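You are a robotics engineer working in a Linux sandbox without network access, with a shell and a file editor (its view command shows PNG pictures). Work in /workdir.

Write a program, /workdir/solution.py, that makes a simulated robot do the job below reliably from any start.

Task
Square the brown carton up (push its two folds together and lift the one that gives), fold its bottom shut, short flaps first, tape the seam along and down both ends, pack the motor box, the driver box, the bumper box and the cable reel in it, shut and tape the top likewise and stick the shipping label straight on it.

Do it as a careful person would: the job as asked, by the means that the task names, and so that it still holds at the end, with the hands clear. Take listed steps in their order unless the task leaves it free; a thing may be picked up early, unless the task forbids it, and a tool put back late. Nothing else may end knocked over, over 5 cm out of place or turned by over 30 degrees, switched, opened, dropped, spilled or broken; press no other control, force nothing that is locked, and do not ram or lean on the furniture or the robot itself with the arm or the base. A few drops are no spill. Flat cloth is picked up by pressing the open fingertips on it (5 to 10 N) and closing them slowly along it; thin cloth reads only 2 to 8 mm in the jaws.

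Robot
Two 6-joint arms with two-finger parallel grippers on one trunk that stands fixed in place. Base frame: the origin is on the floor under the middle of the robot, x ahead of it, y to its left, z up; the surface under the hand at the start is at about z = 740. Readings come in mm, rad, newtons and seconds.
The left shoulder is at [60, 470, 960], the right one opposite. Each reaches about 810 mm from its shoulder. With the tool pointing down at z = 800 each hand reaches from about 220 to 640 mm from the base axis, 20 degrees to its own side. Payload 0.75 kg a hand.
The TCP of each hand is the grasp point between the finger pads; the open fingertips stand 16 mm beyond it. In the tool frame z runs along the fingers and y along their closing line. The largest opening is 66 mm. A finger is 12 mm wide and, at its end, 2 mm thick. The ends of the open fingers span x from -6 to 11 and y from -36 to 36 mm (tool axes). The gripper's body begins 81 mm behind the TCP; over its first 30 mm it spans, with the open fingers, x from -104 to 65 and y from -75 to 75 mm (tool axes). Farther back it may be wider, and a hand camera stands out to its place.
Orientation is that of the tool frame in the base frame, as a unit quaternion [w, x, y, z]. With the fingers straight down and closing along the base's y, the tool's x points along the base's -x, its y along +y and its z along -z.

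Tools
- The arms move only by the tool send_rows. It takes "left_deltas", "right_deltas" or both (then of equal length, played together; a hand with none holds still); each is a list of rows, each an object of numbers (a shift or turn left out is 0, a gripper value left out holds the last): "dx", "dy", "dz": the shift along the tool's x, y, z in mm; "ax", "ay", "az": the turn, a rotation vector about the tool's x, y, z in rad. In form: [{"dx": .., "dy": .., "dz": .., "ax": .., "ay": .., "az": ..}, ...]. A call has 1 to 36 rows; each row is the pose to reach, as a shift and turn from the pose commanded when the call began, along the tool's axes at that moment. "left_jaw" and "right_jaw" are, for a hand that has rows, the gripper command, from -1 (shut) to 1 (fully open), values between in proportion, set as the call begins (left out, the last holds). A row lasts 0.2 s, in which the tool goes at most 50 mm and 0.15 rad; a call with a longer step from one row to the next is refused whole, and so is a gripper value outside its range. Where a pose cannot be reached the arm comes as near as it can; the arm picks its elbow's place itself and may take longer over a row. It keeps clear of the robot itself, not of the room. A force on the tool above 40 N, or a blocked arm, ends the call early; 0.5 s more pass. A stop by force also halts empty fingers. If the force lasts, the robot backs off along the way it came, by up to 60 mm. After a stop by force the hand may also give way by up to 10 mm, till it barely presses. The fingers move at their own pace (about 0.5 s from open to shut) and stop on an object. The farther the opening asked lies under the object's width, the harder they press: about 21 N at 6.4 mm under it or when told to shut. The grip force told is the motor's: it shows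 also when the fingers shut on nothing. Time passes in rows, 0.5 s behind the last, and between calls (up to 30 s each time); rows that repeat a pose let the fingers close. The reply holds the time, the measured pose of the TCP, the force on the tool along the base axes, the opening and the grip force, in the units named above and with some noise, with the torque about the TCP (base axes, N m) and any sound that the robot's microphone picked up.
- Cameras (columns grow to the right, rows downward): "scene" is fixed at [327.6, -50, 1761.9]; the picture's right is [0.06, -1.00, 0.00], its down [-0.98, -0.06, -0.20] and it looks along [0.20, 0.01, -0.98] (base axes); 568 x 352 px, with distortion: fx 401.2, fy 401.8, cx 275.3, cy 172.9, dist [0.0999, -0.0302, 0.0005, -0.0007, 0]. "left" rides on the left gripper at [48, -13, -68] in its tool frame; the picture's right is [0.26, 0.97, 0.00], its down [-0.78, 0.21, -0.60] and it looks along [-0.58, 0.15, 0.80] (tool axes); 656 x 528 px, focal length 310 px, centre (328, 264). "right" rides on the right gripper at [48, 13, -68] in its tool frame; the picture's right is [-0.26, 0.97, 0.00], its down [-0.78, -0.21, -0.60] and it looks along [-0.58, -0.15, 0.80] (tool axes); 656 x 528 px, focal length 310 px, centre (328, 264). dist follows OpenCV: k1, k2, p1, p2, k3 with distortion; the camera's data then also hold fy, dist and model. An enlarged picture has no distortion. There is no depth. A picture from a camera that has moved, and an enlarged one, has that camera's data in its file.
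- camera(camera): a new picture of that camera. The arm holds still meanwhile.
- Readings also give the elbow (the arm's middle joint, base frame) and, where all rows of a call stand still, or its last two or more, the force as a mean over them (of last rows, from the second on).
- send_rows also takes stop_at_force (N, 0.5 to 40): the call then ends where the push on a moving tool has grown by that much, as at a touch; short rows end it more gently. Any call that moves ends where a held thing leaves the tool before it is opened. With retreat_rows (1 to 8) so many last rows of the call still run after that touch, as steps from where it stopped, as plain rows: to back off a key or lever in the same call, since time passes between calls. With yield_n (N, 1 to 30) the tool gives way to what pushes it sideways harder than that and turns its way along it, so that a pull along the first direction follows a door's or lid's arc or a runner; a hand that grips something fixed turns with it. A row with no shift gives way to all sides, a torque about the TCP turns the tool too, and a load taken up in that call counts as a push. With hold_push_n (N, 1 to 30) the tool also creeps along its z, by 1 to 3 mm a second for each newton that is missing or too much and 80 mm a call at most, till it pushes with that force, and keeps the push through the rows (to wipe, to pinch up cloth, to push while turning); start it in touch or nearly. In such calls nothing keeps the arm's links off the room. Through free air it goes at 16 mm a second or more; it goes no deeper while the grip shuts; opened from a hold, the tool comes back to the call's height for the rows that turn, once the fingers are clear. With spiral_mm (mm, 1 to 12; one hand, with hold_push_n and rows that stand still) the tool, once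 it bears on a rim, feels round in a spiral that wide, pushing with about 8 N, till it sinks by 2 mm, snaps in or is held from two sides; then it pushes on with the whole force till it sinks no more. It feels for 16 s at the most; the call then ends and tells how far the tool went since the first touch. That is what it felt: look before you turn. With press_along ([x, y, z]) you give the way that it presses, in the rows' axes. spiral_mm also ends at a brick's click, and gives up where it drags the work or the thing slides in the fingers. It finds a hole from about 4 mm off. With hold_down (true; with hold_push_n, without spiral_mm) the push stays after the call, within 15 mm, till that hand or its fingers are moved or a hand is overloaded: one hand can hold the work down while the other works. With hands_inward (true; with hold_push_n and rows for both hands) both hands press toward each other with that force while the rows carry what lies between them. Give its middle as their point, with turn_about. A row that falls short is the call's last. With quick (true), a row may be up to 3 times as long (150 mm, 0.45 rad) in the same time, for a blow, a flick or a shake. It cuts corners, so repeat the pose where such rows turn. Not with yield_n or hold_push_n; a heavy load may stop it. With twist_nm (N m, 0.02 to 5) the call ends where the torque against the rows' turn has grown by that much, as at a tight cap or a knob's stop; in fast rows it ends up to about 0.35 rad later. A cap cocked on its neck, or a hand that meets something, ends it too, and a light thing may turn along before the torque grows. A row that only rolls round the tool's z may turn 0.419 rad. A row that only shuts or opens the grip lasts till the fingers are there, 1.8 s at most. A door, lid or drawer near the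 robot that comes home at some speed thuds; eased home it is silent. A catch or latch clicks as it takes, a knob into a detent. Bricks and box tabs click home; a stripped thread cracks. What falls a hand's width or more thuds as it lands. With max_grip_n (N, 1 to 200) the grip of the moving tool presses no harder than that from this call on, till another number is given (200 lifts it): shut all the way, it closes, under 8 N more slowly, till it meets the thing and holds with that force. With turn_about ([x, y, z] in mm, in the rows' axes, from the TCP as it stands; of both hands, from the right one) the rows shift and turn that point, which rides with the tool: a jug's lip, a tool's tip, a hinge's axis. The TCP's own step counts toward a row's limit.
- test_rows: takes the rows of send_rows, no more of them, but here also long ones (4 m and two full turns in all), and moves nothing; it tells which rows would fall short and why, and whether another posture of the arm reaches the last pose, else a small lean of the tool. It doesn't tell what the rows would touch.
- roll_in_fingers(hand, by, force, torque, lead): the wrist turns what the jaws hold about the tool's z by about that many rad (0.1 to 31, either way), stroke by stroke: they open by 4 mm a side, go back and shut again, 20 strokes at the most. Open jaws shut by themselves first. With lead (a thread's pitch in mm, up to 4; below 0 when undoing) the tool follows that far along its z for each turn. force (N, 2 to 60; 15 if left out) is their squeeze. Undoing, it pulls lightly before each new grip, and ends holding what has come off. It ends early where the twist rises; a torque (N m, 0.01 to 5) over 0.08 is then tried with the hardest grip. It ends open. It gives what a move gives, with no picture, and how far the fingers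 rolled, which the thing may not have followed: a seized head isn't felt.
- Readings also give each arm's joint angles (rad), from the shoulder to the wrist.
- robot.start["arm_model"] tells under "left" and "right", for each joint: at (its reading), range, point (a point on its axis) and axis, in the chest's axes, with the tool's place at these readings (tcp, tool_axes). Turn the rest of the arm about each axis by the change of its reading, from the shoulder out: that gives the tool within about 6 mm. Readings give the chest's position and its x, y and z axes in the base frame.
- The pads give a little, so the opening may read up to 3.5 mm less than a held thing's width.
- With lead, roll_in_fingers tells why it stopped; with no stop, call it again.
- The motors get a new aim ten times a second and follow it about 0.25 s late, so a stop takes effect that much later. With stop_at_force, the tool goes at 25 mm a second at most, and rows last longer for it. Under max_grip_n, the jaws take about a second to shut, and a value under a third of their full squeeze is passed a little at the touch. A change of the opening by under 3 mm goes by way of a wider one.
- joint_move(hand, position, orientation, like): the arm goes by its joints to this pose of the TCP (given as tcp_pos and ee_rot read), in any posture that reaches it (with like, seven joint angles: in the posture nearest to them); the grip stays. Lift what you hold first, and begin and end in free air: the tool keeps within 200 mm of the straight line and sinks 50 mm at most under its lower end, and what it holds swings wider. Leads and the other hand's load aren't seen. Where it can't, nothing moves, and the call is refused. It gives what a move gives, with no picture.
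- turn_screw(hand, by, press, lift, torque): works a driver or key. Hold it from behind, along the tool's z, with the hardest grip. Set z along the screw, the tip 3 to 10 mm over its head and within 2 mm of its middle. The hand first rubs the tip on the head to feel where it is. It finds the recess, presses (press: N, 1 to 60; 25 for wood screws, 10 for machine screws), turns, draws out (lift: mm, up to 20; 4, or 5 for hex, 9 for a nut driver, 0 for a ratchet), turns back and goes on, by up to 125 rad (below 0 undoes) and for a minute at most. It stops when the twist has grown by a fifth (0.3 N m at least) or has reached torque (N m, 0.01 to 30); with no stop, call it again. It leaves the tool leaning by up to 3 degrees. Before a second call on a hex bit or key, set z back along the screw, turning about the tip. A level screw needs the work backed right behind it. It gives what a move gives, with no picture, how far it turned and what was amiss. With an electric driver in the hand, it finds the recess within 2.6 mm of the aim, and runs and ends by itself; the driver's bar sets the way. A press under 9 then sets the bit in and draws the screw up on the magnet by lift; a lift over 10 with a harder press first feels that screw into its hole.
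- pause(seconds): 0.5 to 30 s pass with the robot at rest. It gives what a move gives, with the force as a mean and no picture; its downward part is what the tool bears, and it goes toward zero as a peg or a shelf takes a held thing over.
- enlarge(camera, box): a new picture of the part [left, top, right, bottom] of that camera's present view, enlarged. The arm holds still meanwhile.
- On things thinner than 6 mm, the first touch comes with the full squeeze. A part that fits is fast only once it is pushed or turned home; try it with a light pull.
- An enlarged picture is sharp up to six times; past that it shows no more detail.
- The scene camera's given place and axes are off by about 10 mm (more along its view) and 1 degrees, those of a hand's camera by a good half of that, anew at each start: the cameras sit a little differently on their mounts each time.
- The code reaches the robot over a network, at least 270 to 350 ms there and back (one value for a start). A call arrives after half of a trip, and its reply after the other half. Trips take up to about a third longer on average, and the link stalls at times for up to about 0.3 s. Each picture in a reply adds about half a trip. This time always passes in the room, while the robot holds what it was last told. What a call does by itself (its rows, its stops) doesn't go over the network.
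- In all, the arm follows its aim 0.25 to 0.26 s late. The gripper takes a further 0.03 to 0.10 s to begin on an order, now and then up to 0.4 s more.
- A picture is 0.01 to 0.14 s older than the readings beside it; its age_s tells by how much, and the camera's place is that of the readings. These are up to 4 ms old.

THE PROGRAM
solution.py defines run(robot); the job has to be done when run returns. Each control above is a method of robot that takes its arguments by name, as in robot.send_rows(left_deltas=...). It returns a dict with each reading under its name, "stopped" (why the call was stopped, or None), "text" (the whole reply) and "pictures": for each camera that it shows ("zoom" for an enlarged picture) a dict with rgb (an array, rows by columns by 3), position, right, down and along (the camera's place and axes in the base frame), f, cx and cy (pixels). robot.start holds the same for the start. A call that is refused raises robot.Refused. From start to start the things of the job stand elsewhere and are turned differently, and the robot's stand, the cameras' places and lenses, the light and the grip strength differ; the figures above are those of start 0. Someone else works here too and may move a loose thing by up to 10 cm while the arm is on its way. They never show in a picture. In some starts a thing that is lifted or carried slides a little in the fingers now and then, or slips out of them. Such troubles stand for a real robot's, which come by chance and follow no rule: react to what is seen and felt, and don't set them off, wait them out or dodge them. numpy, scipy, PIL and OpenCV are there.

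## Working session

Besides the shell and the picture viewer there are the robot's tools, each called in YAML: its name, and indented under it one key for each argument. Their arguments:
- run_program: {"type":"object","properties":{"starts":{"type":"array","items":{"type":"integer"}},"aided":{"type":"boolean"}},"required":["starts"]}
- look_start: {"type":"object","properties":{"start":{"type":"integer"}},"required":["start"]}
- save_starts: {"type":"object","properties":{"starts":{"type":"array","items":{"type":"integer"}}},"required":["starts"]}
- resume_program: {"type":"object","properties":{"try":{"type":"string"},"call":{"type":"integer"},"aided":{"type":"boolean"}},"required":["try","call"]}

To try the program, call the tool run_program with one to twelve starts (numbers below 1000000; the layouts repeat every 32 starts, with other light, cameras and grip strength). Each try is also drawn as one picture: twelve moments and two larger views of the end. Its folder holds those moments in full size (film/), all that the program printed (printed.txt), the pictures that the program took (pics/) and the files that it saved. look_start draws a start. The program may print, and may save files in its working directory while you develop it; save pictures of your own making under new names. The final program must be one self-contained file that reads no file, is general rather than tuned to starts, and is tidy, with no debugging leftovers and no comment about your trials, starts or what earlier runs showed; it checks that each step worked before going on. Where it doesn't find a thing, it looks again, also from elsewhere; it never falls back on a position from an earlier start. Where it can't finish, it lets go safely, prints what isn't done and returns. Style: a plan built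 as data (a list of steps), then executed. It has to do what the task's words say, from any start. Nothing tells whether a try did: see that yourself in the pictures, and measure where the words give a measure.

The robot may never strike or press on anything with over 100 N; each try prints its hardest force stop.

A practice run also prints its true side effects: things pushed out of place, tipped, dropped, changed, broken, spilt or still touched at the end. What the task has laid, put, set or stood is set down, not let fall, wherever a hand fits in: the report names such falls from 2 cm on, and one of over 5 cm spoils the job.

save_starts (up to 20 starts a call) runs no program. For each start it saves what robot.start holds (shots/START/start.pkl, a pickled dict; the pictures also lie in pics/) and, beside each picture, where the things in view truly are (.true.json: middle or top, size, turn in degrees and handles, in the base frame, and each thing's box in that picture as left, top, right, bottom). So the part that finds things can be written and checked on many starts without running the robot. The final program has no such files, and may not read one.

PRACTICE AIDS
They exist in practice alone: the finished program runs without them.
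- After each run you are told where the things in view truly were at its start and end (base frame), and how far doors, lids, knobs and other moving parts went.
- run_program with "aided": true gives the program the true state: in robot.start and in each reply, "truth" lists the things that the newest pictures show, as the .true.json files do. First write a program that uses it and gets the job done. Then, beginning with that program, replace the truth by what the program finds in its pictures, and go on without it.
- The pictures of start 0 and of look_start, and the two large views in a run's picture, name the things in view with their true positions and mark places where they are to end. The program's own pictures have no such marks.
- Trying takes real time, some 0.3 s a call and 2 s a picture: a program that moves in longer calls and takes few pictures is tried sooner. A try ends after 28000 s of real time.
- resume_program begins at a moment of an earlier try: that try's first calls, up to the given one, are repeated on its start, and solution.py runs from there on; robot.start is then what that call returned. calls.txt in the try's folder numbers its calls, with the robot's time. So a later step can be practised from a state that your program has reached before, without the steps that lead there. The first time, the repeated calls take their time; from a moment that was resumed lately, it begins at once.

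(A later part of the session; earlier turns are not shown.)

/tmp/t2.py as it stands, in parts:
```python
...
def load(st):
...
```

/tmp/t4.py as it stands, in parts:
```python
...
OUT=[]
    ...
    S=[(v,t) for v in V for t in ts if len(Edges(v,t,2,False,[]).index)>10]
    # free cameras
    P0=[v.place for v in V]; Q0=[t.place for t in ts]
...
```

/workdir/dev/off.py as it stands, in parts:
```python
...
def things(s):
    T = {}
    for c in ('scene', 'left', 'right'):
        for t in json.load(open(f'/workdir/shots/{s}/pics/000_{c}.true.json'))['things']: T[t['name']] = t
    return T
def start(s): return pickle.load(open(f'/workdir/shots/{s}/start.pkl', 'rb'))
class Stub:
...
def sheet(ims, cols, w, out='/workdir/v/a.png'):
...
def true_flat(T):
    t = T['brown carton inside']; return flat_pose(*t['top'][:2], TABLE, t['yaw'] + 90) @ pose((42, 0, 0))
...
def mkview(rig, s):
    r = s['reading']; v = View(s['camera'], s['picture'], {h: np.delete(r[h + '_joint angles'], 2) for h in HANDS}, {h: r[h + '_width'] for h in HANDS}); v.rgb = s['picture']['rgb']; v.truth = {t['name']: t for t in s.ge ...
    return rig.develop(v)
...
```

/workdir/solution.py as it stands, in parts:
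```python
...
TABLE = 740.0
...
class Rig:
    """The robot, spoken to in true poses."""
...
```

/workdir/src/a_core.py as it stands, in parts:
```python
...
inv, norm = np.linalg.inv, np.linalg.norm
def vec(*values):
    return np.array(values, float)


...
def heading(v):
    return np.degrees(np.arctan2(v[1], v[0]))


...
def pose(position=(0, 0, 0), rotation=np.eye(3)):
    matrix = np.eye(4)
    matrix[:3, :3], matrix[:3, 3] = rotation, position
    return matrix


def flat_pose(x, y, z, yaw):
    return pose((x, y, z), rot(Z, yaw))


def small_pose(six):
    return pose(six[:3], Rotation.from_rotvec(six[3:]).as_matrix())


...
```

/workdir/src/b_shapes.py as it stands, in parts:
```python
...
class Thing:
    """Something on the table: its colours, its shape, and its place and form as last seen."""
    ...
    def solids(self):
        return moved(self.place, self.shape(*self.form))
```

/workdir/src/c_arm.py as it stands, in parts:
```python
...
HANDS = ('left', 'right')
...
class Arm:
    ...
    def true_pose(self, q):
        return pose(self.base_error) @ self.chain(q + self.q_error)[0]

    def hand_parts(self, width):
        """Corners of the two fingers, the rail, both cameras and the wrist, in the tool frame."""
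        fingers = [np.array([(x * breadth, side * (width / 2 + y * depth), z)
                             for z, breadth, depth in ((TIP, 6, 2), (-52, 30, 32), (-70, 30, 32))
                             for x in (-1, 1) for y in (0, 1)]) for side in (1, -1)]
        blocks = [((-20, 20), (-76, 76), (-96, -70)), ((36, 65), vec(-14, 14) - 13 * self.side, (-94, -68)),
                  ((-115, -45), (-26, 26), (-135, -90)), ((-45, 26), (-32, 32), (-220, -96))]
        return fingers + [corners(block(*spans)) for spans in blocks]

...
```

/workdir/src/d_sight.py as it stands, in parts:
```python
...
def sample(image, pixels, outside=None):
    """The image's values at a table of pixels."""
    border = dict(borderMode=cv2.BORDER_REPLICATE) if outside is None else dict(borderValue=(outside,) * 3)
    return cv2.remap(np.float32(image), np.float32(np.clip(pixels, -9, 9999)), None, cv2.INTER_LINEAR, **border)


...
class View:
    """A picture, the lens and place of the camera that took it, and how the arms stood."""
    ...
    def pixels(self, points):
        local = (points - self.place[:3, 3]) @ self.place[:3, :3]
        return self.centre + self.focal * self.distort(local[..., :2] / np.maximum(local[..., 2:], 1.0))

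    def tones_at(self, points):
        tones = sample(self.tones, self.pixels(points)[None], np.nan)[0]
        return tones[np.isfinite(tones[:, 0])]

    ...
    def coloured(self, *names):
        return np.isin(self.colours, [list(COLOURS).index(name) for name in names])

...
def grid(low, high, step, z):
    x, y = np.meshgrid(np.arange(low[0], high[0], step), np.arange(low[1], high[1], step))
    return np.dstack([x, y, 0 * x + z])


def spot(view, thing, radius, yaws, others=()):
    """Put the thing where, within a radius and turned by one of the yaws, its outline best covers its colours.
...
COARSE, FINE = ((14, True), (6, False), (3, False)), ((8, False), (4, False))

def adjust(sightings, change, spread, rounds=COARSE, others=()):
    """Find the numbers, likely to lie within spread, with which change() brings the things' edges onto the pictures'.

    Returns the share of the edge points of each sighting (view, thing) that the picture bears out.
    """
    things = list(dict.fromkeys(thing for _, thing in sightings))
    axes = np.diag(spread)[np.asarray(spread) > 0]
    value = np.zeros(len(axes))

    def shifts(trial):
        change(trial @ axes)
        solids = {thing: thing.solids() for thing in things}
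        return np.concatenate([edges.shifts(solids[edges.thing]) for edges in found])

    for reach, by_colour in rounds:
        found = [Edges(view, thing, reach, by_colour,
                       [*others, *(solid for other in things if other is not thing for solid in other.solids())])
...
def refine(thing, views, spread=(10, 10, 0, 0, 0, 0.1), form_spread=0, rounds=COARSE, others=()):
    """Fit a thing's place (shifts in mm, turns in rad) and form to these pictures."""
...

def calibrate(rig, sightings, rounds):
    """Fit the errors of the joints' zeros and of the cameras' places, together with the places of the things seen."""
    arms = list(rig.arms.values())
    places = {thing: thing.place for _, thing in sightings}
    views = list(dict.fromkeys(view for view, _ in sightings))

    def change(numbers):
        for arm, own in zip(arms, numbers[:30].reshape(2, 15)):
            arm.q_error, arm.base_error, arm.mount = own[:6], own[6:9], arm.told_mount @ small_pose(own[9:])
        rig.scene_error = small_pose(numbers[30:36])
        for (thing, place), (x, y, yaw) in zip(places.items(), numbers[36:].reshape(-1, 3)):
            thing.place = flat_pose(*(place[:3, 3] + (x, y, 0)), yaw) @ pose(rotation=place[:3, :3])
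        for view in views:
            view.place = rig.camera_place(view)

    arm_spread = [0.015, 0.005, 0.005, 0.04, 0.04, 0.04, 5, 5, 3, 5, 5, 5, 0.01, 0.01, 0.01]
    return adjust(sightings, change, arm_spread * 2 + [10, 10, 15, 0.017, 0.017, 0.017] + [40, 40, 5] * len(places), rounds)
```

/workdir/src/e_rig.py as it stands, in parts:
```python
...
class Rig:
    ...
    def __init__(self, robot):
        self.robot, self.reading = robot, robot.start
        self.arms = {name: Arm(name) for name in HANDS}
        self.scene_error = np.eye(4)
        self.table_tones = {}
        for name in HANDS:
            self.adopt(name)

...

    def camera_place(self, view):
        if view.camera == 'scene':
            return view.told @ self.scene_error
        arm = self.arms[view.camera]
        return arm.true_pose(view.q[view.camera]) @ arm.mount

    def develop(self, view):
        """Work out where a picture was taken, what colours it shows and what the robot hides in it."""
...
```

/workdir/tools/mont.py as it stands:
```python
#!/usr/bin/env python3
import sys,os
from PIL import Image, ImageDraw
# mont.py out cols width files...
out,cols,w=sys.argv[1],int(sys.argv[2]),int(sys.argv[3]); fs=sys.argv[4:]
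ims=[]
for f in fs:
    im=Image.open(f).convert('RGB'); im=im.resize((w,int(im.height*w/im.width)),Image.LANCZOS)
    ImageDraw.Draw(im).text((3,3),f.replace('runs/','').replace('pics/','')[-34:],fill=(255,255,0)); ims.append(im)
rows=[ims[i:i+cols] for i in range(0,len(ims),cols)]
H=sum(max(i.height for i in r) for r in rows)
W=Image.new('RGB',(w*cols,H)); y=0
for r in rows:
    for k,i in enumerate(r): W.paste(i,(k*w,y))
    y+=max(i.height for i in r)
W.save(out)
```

```bash
cd /workdir && python3 - <<'E'
s=open('src/d_sight.py').read()
a=s.index("def calibrate(")
s=s[:a]+'''def calibrate(rig, sightings, rounds):
    """Fit the errors of the joints' zeros and of the cameras' places, together with the places of the things seen."""
    places = {thing: thing.place for _, thing in sightings}
    views = list(dict.fromkeys(view for view, _ in sightings))

    def change(numbers):
        rig.set_errors(numbers[:36])
        for (thing, place), (x, y, yaw) in zip(places.items(), numbers[36:].reshape(-1, 3)):
            thing.place = flat_pose(*(place[:3, 3] + (x, y, 0)), yaw) @ pose(rotation=place[:3, :3])
        for view, play in zip(views, numbers[-6 * len(views):].reshape(-1, 6)):
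            view.place = rig.camera_place(view) @ small_pose(play * (view.camera in HANDS))

    arm = [0.015, 0.005, 0.005, 0.04, 0.04, 0.06, 5, 5, 3, 5, 5, 5, 0.01, 0.01, 0.01]
    spread = arm * 2 + [10, 10, 15, 0.017, 0.017, 0.017] + [40, 40, 5] * len(places) + ([0.4] * 3 + [0.002] * 3) * len(views)
    return adjust(sightings, change, spread, rounds, first=np.pad(rig.errors, (0, len(spread) - 36)))


'''
s=s.replace("def adjust(sightings, change, spread, rounds=COARSE, others=()):","def adjust(sightings, change, spread, rounds, others=(), first=None):").replace("    value = np.zeros(len(axes))\n","    value = np.zeros(len(axes)) if first is None else first / spread\n")
open('src/d_sight.py','w').write(s)
s=open('src/e_rig.py').read()
s=s.replace("        self.scene_error = np.eye(4)\n","        self.errors, self.scene_error = np.zeros(36), np.eye(4)\n")
s=s.replace("    def camera_place(",'''    def set_errors(self, errors):
        self.errors, self.scene_error = errors, small_pose(errors[30:])
        for arm, own in zip(self.arms.values(), errors[:30].reshape(2, 15)):
            arm.q_error, arm.base_error, arm.mount = own[:6], own[6:9], arm.told_mount @ small_pose(own[9:])
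            arm.goal = arm.true_pose(arm.q_goal)

    def camera_place(''')
open('src/e_rig.py','w').write(s)
s=open('/tmp/t4.py').read()
s=s[:s.index("    # free cameras")]+'''    t0=time.time(); e0=rig.errors; s=calibrate(rig,S,((8,False),(5,False),(3,False))); print(st,np.mean(s).round(2),'t %.1f'%(time.time()-t0))
    for h in HANDS:
        U=[v for v in V if v.camera==h]; OUT.append((st,h,np.median([v.rgb for v in U],0).astype(np.uint8),rig.arms[h].mount,rig.arms[h].told_mount@small_pose(e0[:30].reshape(2,15)[HANDS.index(h),9:]),U[0].focal[0]))
pickle.dump(OUT,open('/tmp/fing.pkl','wb'))
'''
open('/tmp/t6.py','w').write(s)
E
python3 /tmp/t6.py; cat > /tmp/t7.py <<'E'
exec(open('dev/off.py').read())
from scipy.optimize import least_squares
D=pickle.load(open('/tmp/fing.pkl','rb')); ims=[]; C=[]
for st,h,rgb,m,m0,f in D:
    v=View(h,dict(rgb=rgb,position=(0,0,0),along=Z,right=X,f=f,cx=328,cy=264),None,None); v.place=m; o=[]
    for side in (1,-1):
        u=v.pixels(vec(3,33*side,16)); c=np.round(u); k=6; im=cv2.resize(cv2.getRectSubPix(rgb,(71,71),tuple(c)),None,fx=k,fy=k,interpolation=cv2.INTER_CUBIC)
        for p in ((6,33,16),(-6,33,16),(6,35,16)): cv2.circle(im,tuple(np.int32((v.pixels(vec(*p)*(1,side,1))-c+35.5)*k)),5,(0,255,0),-1)
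        ims.append(im)
sheet(ims,8,200)
E
python3 /tmp/t7.py
```

```text
3 0.91 t 3.1
6 0.91 t 3.5
7 0.93 t 3.2
8 0.89 t 3.4
11 0.91 t 3.3
18 0.93 t 2.8
```

View /workdir/v/a.png

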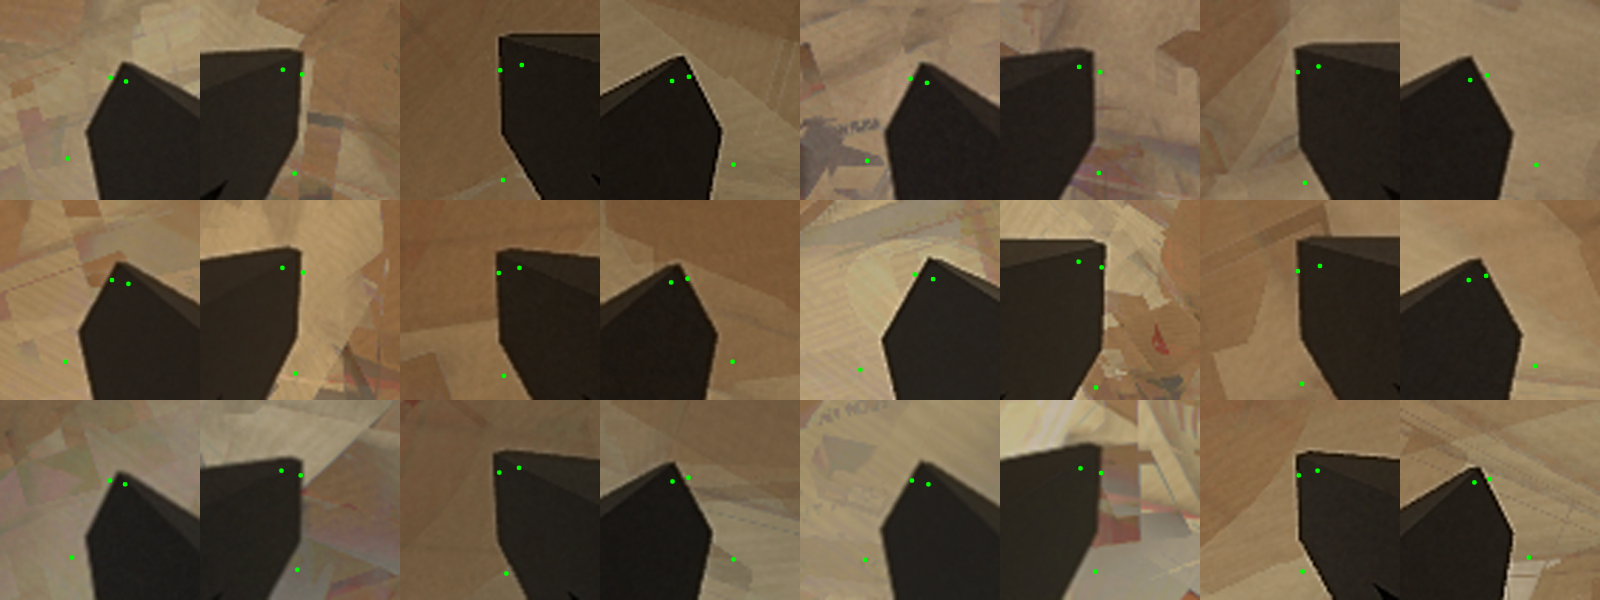

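```bash
cd /workdir
sed -i 's/fingers = \[np.array(\[(x \* breadth, side/fingers = [np.array([(3.5 + x * breadth, side/' src/c_arm.py
cat > /tmp/t8.py <<'E'
exec(open('dev/off.py').read())
LYING=np.column_stack([Y,Z,X]); OUT={}
for s in range(32):
    st=start(s); rig=Rig(Stub(st)); v=mkview(rig,dict(camera='scene',picture=st['pictures']['scene'],reading=st)); T=things(s)
    g=grid((330,-560),(720,300),8,TABLE).reshape(-1,3); f=v.tones_at(g); rig.table_tones['scene']=np.median(f[f[:,2]>np.percentile(f[:,2],50)],0); rig.develop(v)
    c=Thing('carton','brown',carton_shape,[2]+[0]*8); tr=c.place=true_flat(T)@pose((0,-75,6.6),LYING); spot(v,c,50,[-1,0,1]); refine(c,[v]); v.place=tr@inv(c.place)@v.place; c.place=tr
    l=Thing('leaf','white brown orange',leaflet_shape,[120]); l.place=pose((720,-200,TABLE)); sc=[spot(v,l,200,range(-24,25,4),c.solids()),spot(v,l,60,range(-6,7,2),c.solids())]; l.form[0]=270; refine(l,[v])
    g=Thing('gun','red orange',gun_shape); g.place=pose((500,-520,769)); sg=spot(v,g,220,range(-50,51,5)); spot(v,g,30,range(-6,7,2)); refine(g,[v])
    G=grid((150,-1000),(1000,800),4,TABLE); m=np.uint8(sample(v.coloured('table'),v.pixels(G),0)>.5); m=cv2.morphologyEx(m,cv2.MORPH_OPEN,np.ones((5,5))); n,lab,stt,_=cv2.connectedComponentsWithStats(m); P=G[np.isin(lab,[i for i in range(1,n) if stt[i,4]>400])]; P=P[P[:,0]<560]
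    tab=(P[:,0].min(),P[:,1].min(),P[:,1].max())
    xy=lambda M:(*np.int32(M[:2,3]).tolist(),int(heading(M[:,0])))
    lb=T['shipping label']; goods={n:(*T[n]['centre'][:2],T[n]['yaw']) for n in('motor box','driver box','bumper box','cable reel')}
    OUT[s]=dict(table=tab,leaflet=xy(l.place),gun=xy(g.place),flat=xy(true_flat(T)),label=(*lb['centre'][:2],lb['yaw']+90),goods=goods)
    print(s,'tab',np.int32(tab),'leaf',xy(l.place),'gun',xy(g.place),'%.1f'%sg,'flat',OUT[s]['flat'],'lab',np.int32(OUT[s]['label']))
pickle.dump(OUT,open('dev/layouts.pkl','wb'))
A=np.array([g for o in OUT.values() for g in o['goods'].values()]); print(A.min(0),A.max(0), sorted(np.hypot(A[:,0]-60,A[:,1]-470).astype(int).tolist())[-10:])
E
python3 /tmp/t8.py | sed 's/  */ /g'
```

```text
0 tab [ 326 -768 392] leaf (722, -276, -5) gun (566, -527, -1) 0.8 flat (530, -188, 2) lab [655 112 -28]
1 tab [ 226 -700 496] leaf (716, -65, 0) gun (525, -437, -17) 0.7 flat (403, -21, -19) lab [580 177 -7]
2 tab [ 226 -856 344] leaf (704, -234, -1) gun (560, -592, -14) 0.2 flat (410, -223, 29) lab [548 19 -1]
3 tab [ 222 -752 452] leaf (672, -164, -5) gun (486, -452, 5) 0.7 flat (420, -75, 0) lab [550 150 0]
4 tab [ 330 -800 392] leaf (770, -215, 0) gun (589, -498, 5) 0.8 flat (520, -125, 0) lab [650 100 0]
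5 tab [ 186 -808 400] leaf (635, -260, -2) gun (479, -550, -14) 0.7 flat (346, -152, 13) lab [542 85 11]
6 tab [ 174 -880 300] leaf (642, -369, -5) gun (395, -648, 3) 0.5 flat (391, -236, -8) lab [499 78 3]
7 tab [ 234 -632 448] leaf (668, -114, -12) gun (453, -486, 13) 0.5 flat (379, -99, 38) lab [593 175 -3]
8 tab [ 278 -464 440] leaf (759, -128, 0) gun (542, -385, -39) 0.6 flat (490, -118, -31) lab [572 118 2]
9 tab [ 278 -856 344] leaf (731, -306, -11) gun (525, -508, 7) 0.7 flat (528, -155, -19) lab [567 125 -3]
10 tab [ 282 -800 400] leaf (716, -211, -4) gun (539, -499, 6) 0.7 flat (470, -125, 0) lab [600 100 0]
11 tab [ 230 -740 444] leaf (669, -244, 0) gun (465, -449, -9) 0.6 flat (424, -65, 29) lab [581 142 -3]
12 tab [ 270 -808 404] leaf (712, -253, 2) gun (521, -525, 10) 0.7 flat (441, -85, 18) lab [630 99 -15]
13 tab [ 322 -756 456] leaf (791, -182, 2) gun (585, -486, 0) 0.7 flat (469, -69, 10) lab [683 199 -23]
14 tab [ 278 -848 344] leaf (723, -270, 0) gun (542, -548, 5) 0.8 flat (470, -175, 0) lab [600 50 0]
15 tab [ 226 -764 452] leaf (691, -112, -1) gun (500, -494, 15) 0.4 flat (447, -104, 4) lab [519 151 9]
16 tab [ 282 -800 392] leaf (699, -269, 7) gun (531, -516, -1) 0.7 flat (484, -91, 8) lab [639 117 17]
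17 tab [ 226 -708 500] leaf (651, -36, -5) gun (467, -394, 16) 0.1 flat (435, -45, -17) lab [550 284 -23]
18 tab [ 230 -756 456] leaf (607, -194, -4) gun (472, -503, 6) 0.7 flat (354, -120, 3) lab [562 135 3]
19 tab [ 282 -684 484] leaf (741, -112, 3) gun (507, -365, 29) 0.7 flat (467, -39, 13) lab [568 186 -20]
20 tab [ 222 -740 452] leaf (648, -165, 4) gun (479, -439, 4) 0.5 flat (483, -126, -6) lab [578 196 -34]
21 tab [ 278 -800 400] leaf (743, -277, 6) gun (557, -499, 31) 0.8 flat (405, -153, 29) lab [646 94 0]
22 tab [ 274 -692 500] leaf (720, -171, 4) gun (561, -408, 4) 0.7 flat (437, -56, 26) lab [646 190 23]
23 tab [ 278 -808 400] leaf (689, -220, -2) gun (526, -506, 9) 0.2 flat (453, -142, -1) lab [611 164 -9]
24 tab [ 278 -852 360] leaf (720, -270, -2) gun (541, -552, 5) 0.5 flat (470, -175, 0) lab [600 50 0]
25 tab [ 222 -752 448] leaf (690, -156, 0) gun (519, -479, 29) 0.7 flat (419, -68, 9) lab [572 126 2]
26 tab [ 282 -744 444] leaf (719, -172, 0) gun (537, -447, 5) 0.7 flat (470, -75, 0) lab [600 150 0]
27 tab [ 226 -636 444] leaf (676, -247, 9) gun (487, -417, 19) 0.6 flat (460, -106, -48) lab [540 183 14]
28 tab [ 282 -500 352] leaf (719, -221, 0) gun (538, -497, -50) 0.5 flat (470, -125, 0) lab [600 100 0]
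29 tab [ 278 -712 492] leaf (691, -111, -2) gun (540, -444, 8) 0.7 flat (482, -9, -4) lab [598 235 -4]
30 tab [ 234 -812 344] leaf (690, -244, 5) gun (543, -564, 0) 0.2 flat (439, -220, -25) lab [534 116 14]
31 tab [ 226 -720 348] leaf (676, -272, 1) gun (497, -555, 6) 0.8 flat (480, -161, -1) lab [550 50 0]
[ 288. -77. -180.] [648. 404. 180.] [599, 602, 608, 613, 640, 656, 675, 696, 755, 773]
```

```bash
cd /workdir && tail -22 runs/050_start10/calls.txt | cut -c1-170; grep -v '^ *$' runs/050_start10/printed.txt | tail -22 | cut -c1-200; grep -h -o "stop[^}]*" runs/*/calls.txt | sort | uniq -c | sort -rn | head -5 | cut -c1-200; tools/mont.py v/a.png 4 450 runs/050_start10/pics/{192,198,200,202}_zoom.png
```

```text
142 338.0 s send_rows
143 339.8 s send_rows
144 340.1 s camera
145 345.9 s send_rows
146 347.6 s send_rows
147 349.9 s send_rows
148 352.4 s send_rows
149 352.7 s enlarge
150 354.0 s send_rows
151 354.3 s enlarge
152 355.7 s send_rows
153 356.0 s enlarge
154 357.9 s send_rows
155 358.2 s enlarge
156 360.6 s send_rows
157 360.9 s enlarge
158 364.3 s send_rows
159 364.6 s enlarge
160 368.1 s send_rows
161 368.4 s enlarge
162 371.8 s send_rows
163 372.1 s enlarge
   roller [-114.3    4.   -27.1] axis [ -0.7 -57.3   2. ]
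   gun  centre [ 6.4 -3.7  1.7] handle [ 4.5  9.3 -1. ] yaw -39.0 tilt 87 []
   HEARD 134 snap heard: snap
[141 t=336] laid |r p[472 -534 771] e[4.5 -1.4 9.1] F[-9 2 19] w21.8
{'name': 'red tape gun', 'centre': [515.0, -515.0, 769.0], 'size': [307.0, 125.0, 58.0], 'yaw': 5.0, 'tilt': 0, 'foot_top_z': [740.0, 798.0], 'handles': [[424.0, -541.0, 769.0]]}
[147 t=350] out |l p[316 -62 859] e[0.7 -0.7 1.1] F[-3 6 2] w0.0 |r p[535 -212 860] e[-1.5 1.1 -0.4] F[-12 -4 0] w66.1
[148 t=352] squeeze |l p[323 -65 859] e[0.7 0.1 1.6] F[-11 15 4] w0.0 |r p[531 -213 863] e[0.9 -4.2 2.1] F[24 -2 0] w66.1
   K [427.6, -136.5, 864.0] x [0.84, -0.54, 0.0] z [0.0, 0.0, -1.0] th 88.2 lB90 bB90 rB90 fB90 
[150 t=354] up |l p[322 -67 864] e[0.1 -1.4 0.9] F[-10 6 -5] w0.0 |r p[531 -213 874] e[1.5 -4. 8.2] F[5 -9 -2] w66.1
   K [427.9, -136.8, 868.1] x [0.84, -0.54, 0.0] z [-0.0, -0.0, -1.0] th 88.2 lB90 bB90 rB90 fB90 
[152 t=356] up |l p[322 -67 871] e[-0.6 -1.7 1.6] F[-10 6 -4] w0.0 |r p[531 -213 875] e[1.3 -4.1 2.3] F[14 -4 -3] w66.1
   K [427.2, -137.8, 872.4] x [0.84, -0.54, -0.03] z [-0.03, 0.01, -1.0] th 88.2 lB90 bB90 rB90 fB90 
[154 t=358] up |l p[323 -66 884] e[0.4 -0.1 1.5] F[-8 6 -4] w0.0 |r p[532 -212 892] e[1.8 -3.5 6.8] F[5 -8 -4] w66.1
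   K [428.0, -135.8, 887.3] x [0.84, -0.54, -0.01] z [-0.01, 0.01, -1.0] th 88.2 lB90 bB90 rB90 fB90 
[156 t=361] up |l p[366 -27 912] e[1.3 1.7 -1.1] F[-1 3 -4] w0.0 |r p[484 -253 916] e[0.5 -3. 0.3] F[13 -8 -1] w66.1
   K [427.0, -136.7, 864.0] x [0.46, -0.89, -0.0] z [0.0, 0.0, -1.0] th 88.2 lB90 bB90 rB90 fB90 
[158 t=364] roll |l p[366 -28 917] e[1.6 0.6 4. ] F[-1 2 -1] w0.0 |r p[480 -254 912] e[-2.5 3.9 7.3] F[-2 -7 7] w65.2
   K [441.5, -129.2, 864.0] x [0.45, -0.89, -0.0] z [0.0, 0.0, -1.0] th 88.2 lB90 bB90 rB90 fB90 
[160 t=368] roll |l p[365 -29 918] e[0.7 -0.1 5.7] F[-2 2 -2] w0.0 |r p[487 -246 902] e[-3.5 7.4 -3.1] F[-7 -7 1] w66.1
   K [450.3, -121.0, 864.9] x [0.55, -0.84, 0.01] z [0.0, -0.01, -1.0] th 88.2 lB90 bB90 rB90 fB90 
[162 t=372] roll |l p[365 -29 920] e[0.7 -0.2 6.9] F[-2 3 -2] w0.0 |r p[479 -245 916] e[-4.4 4.4 0.7] F[11 -4 0] w66.1
   K [450.2, -119.2, 864.0] x [0.55, -0.83, -0.0] z [0.0, 0.0, -1.0] th 88.2 lB90 bB90 rB90 fB90 
```

View /workdir/v/a.png

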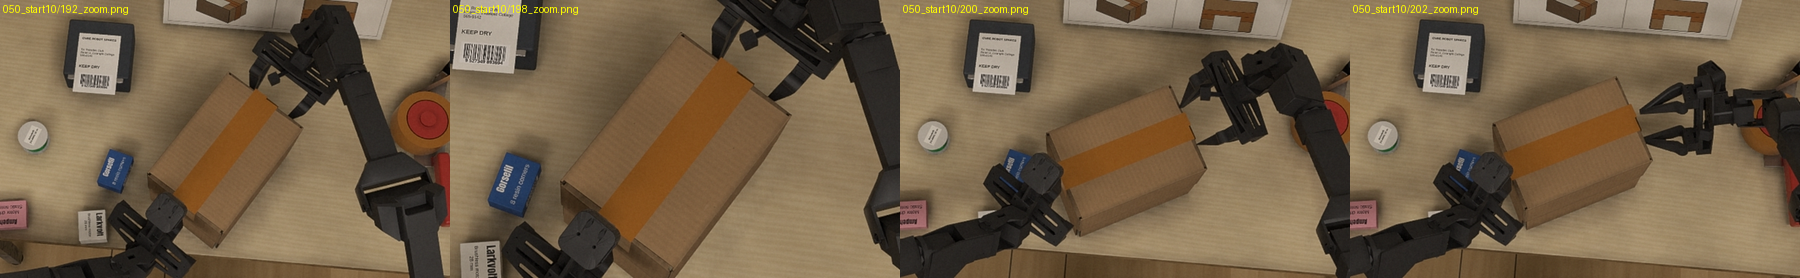

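```bash
cd /workdir; ls; ls src dev tools; wc src/*
```

```text
__pycache__
dev
pics
runs
shots
solution.py
src
start0
tools
v
dev:
coll.py
dbg.py
exp.py
fithid.py
fitservo.py
layouts.pkl
lib.py
off.py
old_core.py

src:
a_core.py
b_shapes.py
c_arm.py
d_sight.py
e_rig.py

tools:
dry.py
last.sh
layouts.py
mk.sh
mont.py
  106   319  2438 src/a_core.py
  117   642  4493 src/b_shapes.py
  116   930  6376 src/c_arm.py
  249  1737 13731 src/d_sight.py
  132   678  6729 src/e_rig.py
  720  4306 33767 total
```

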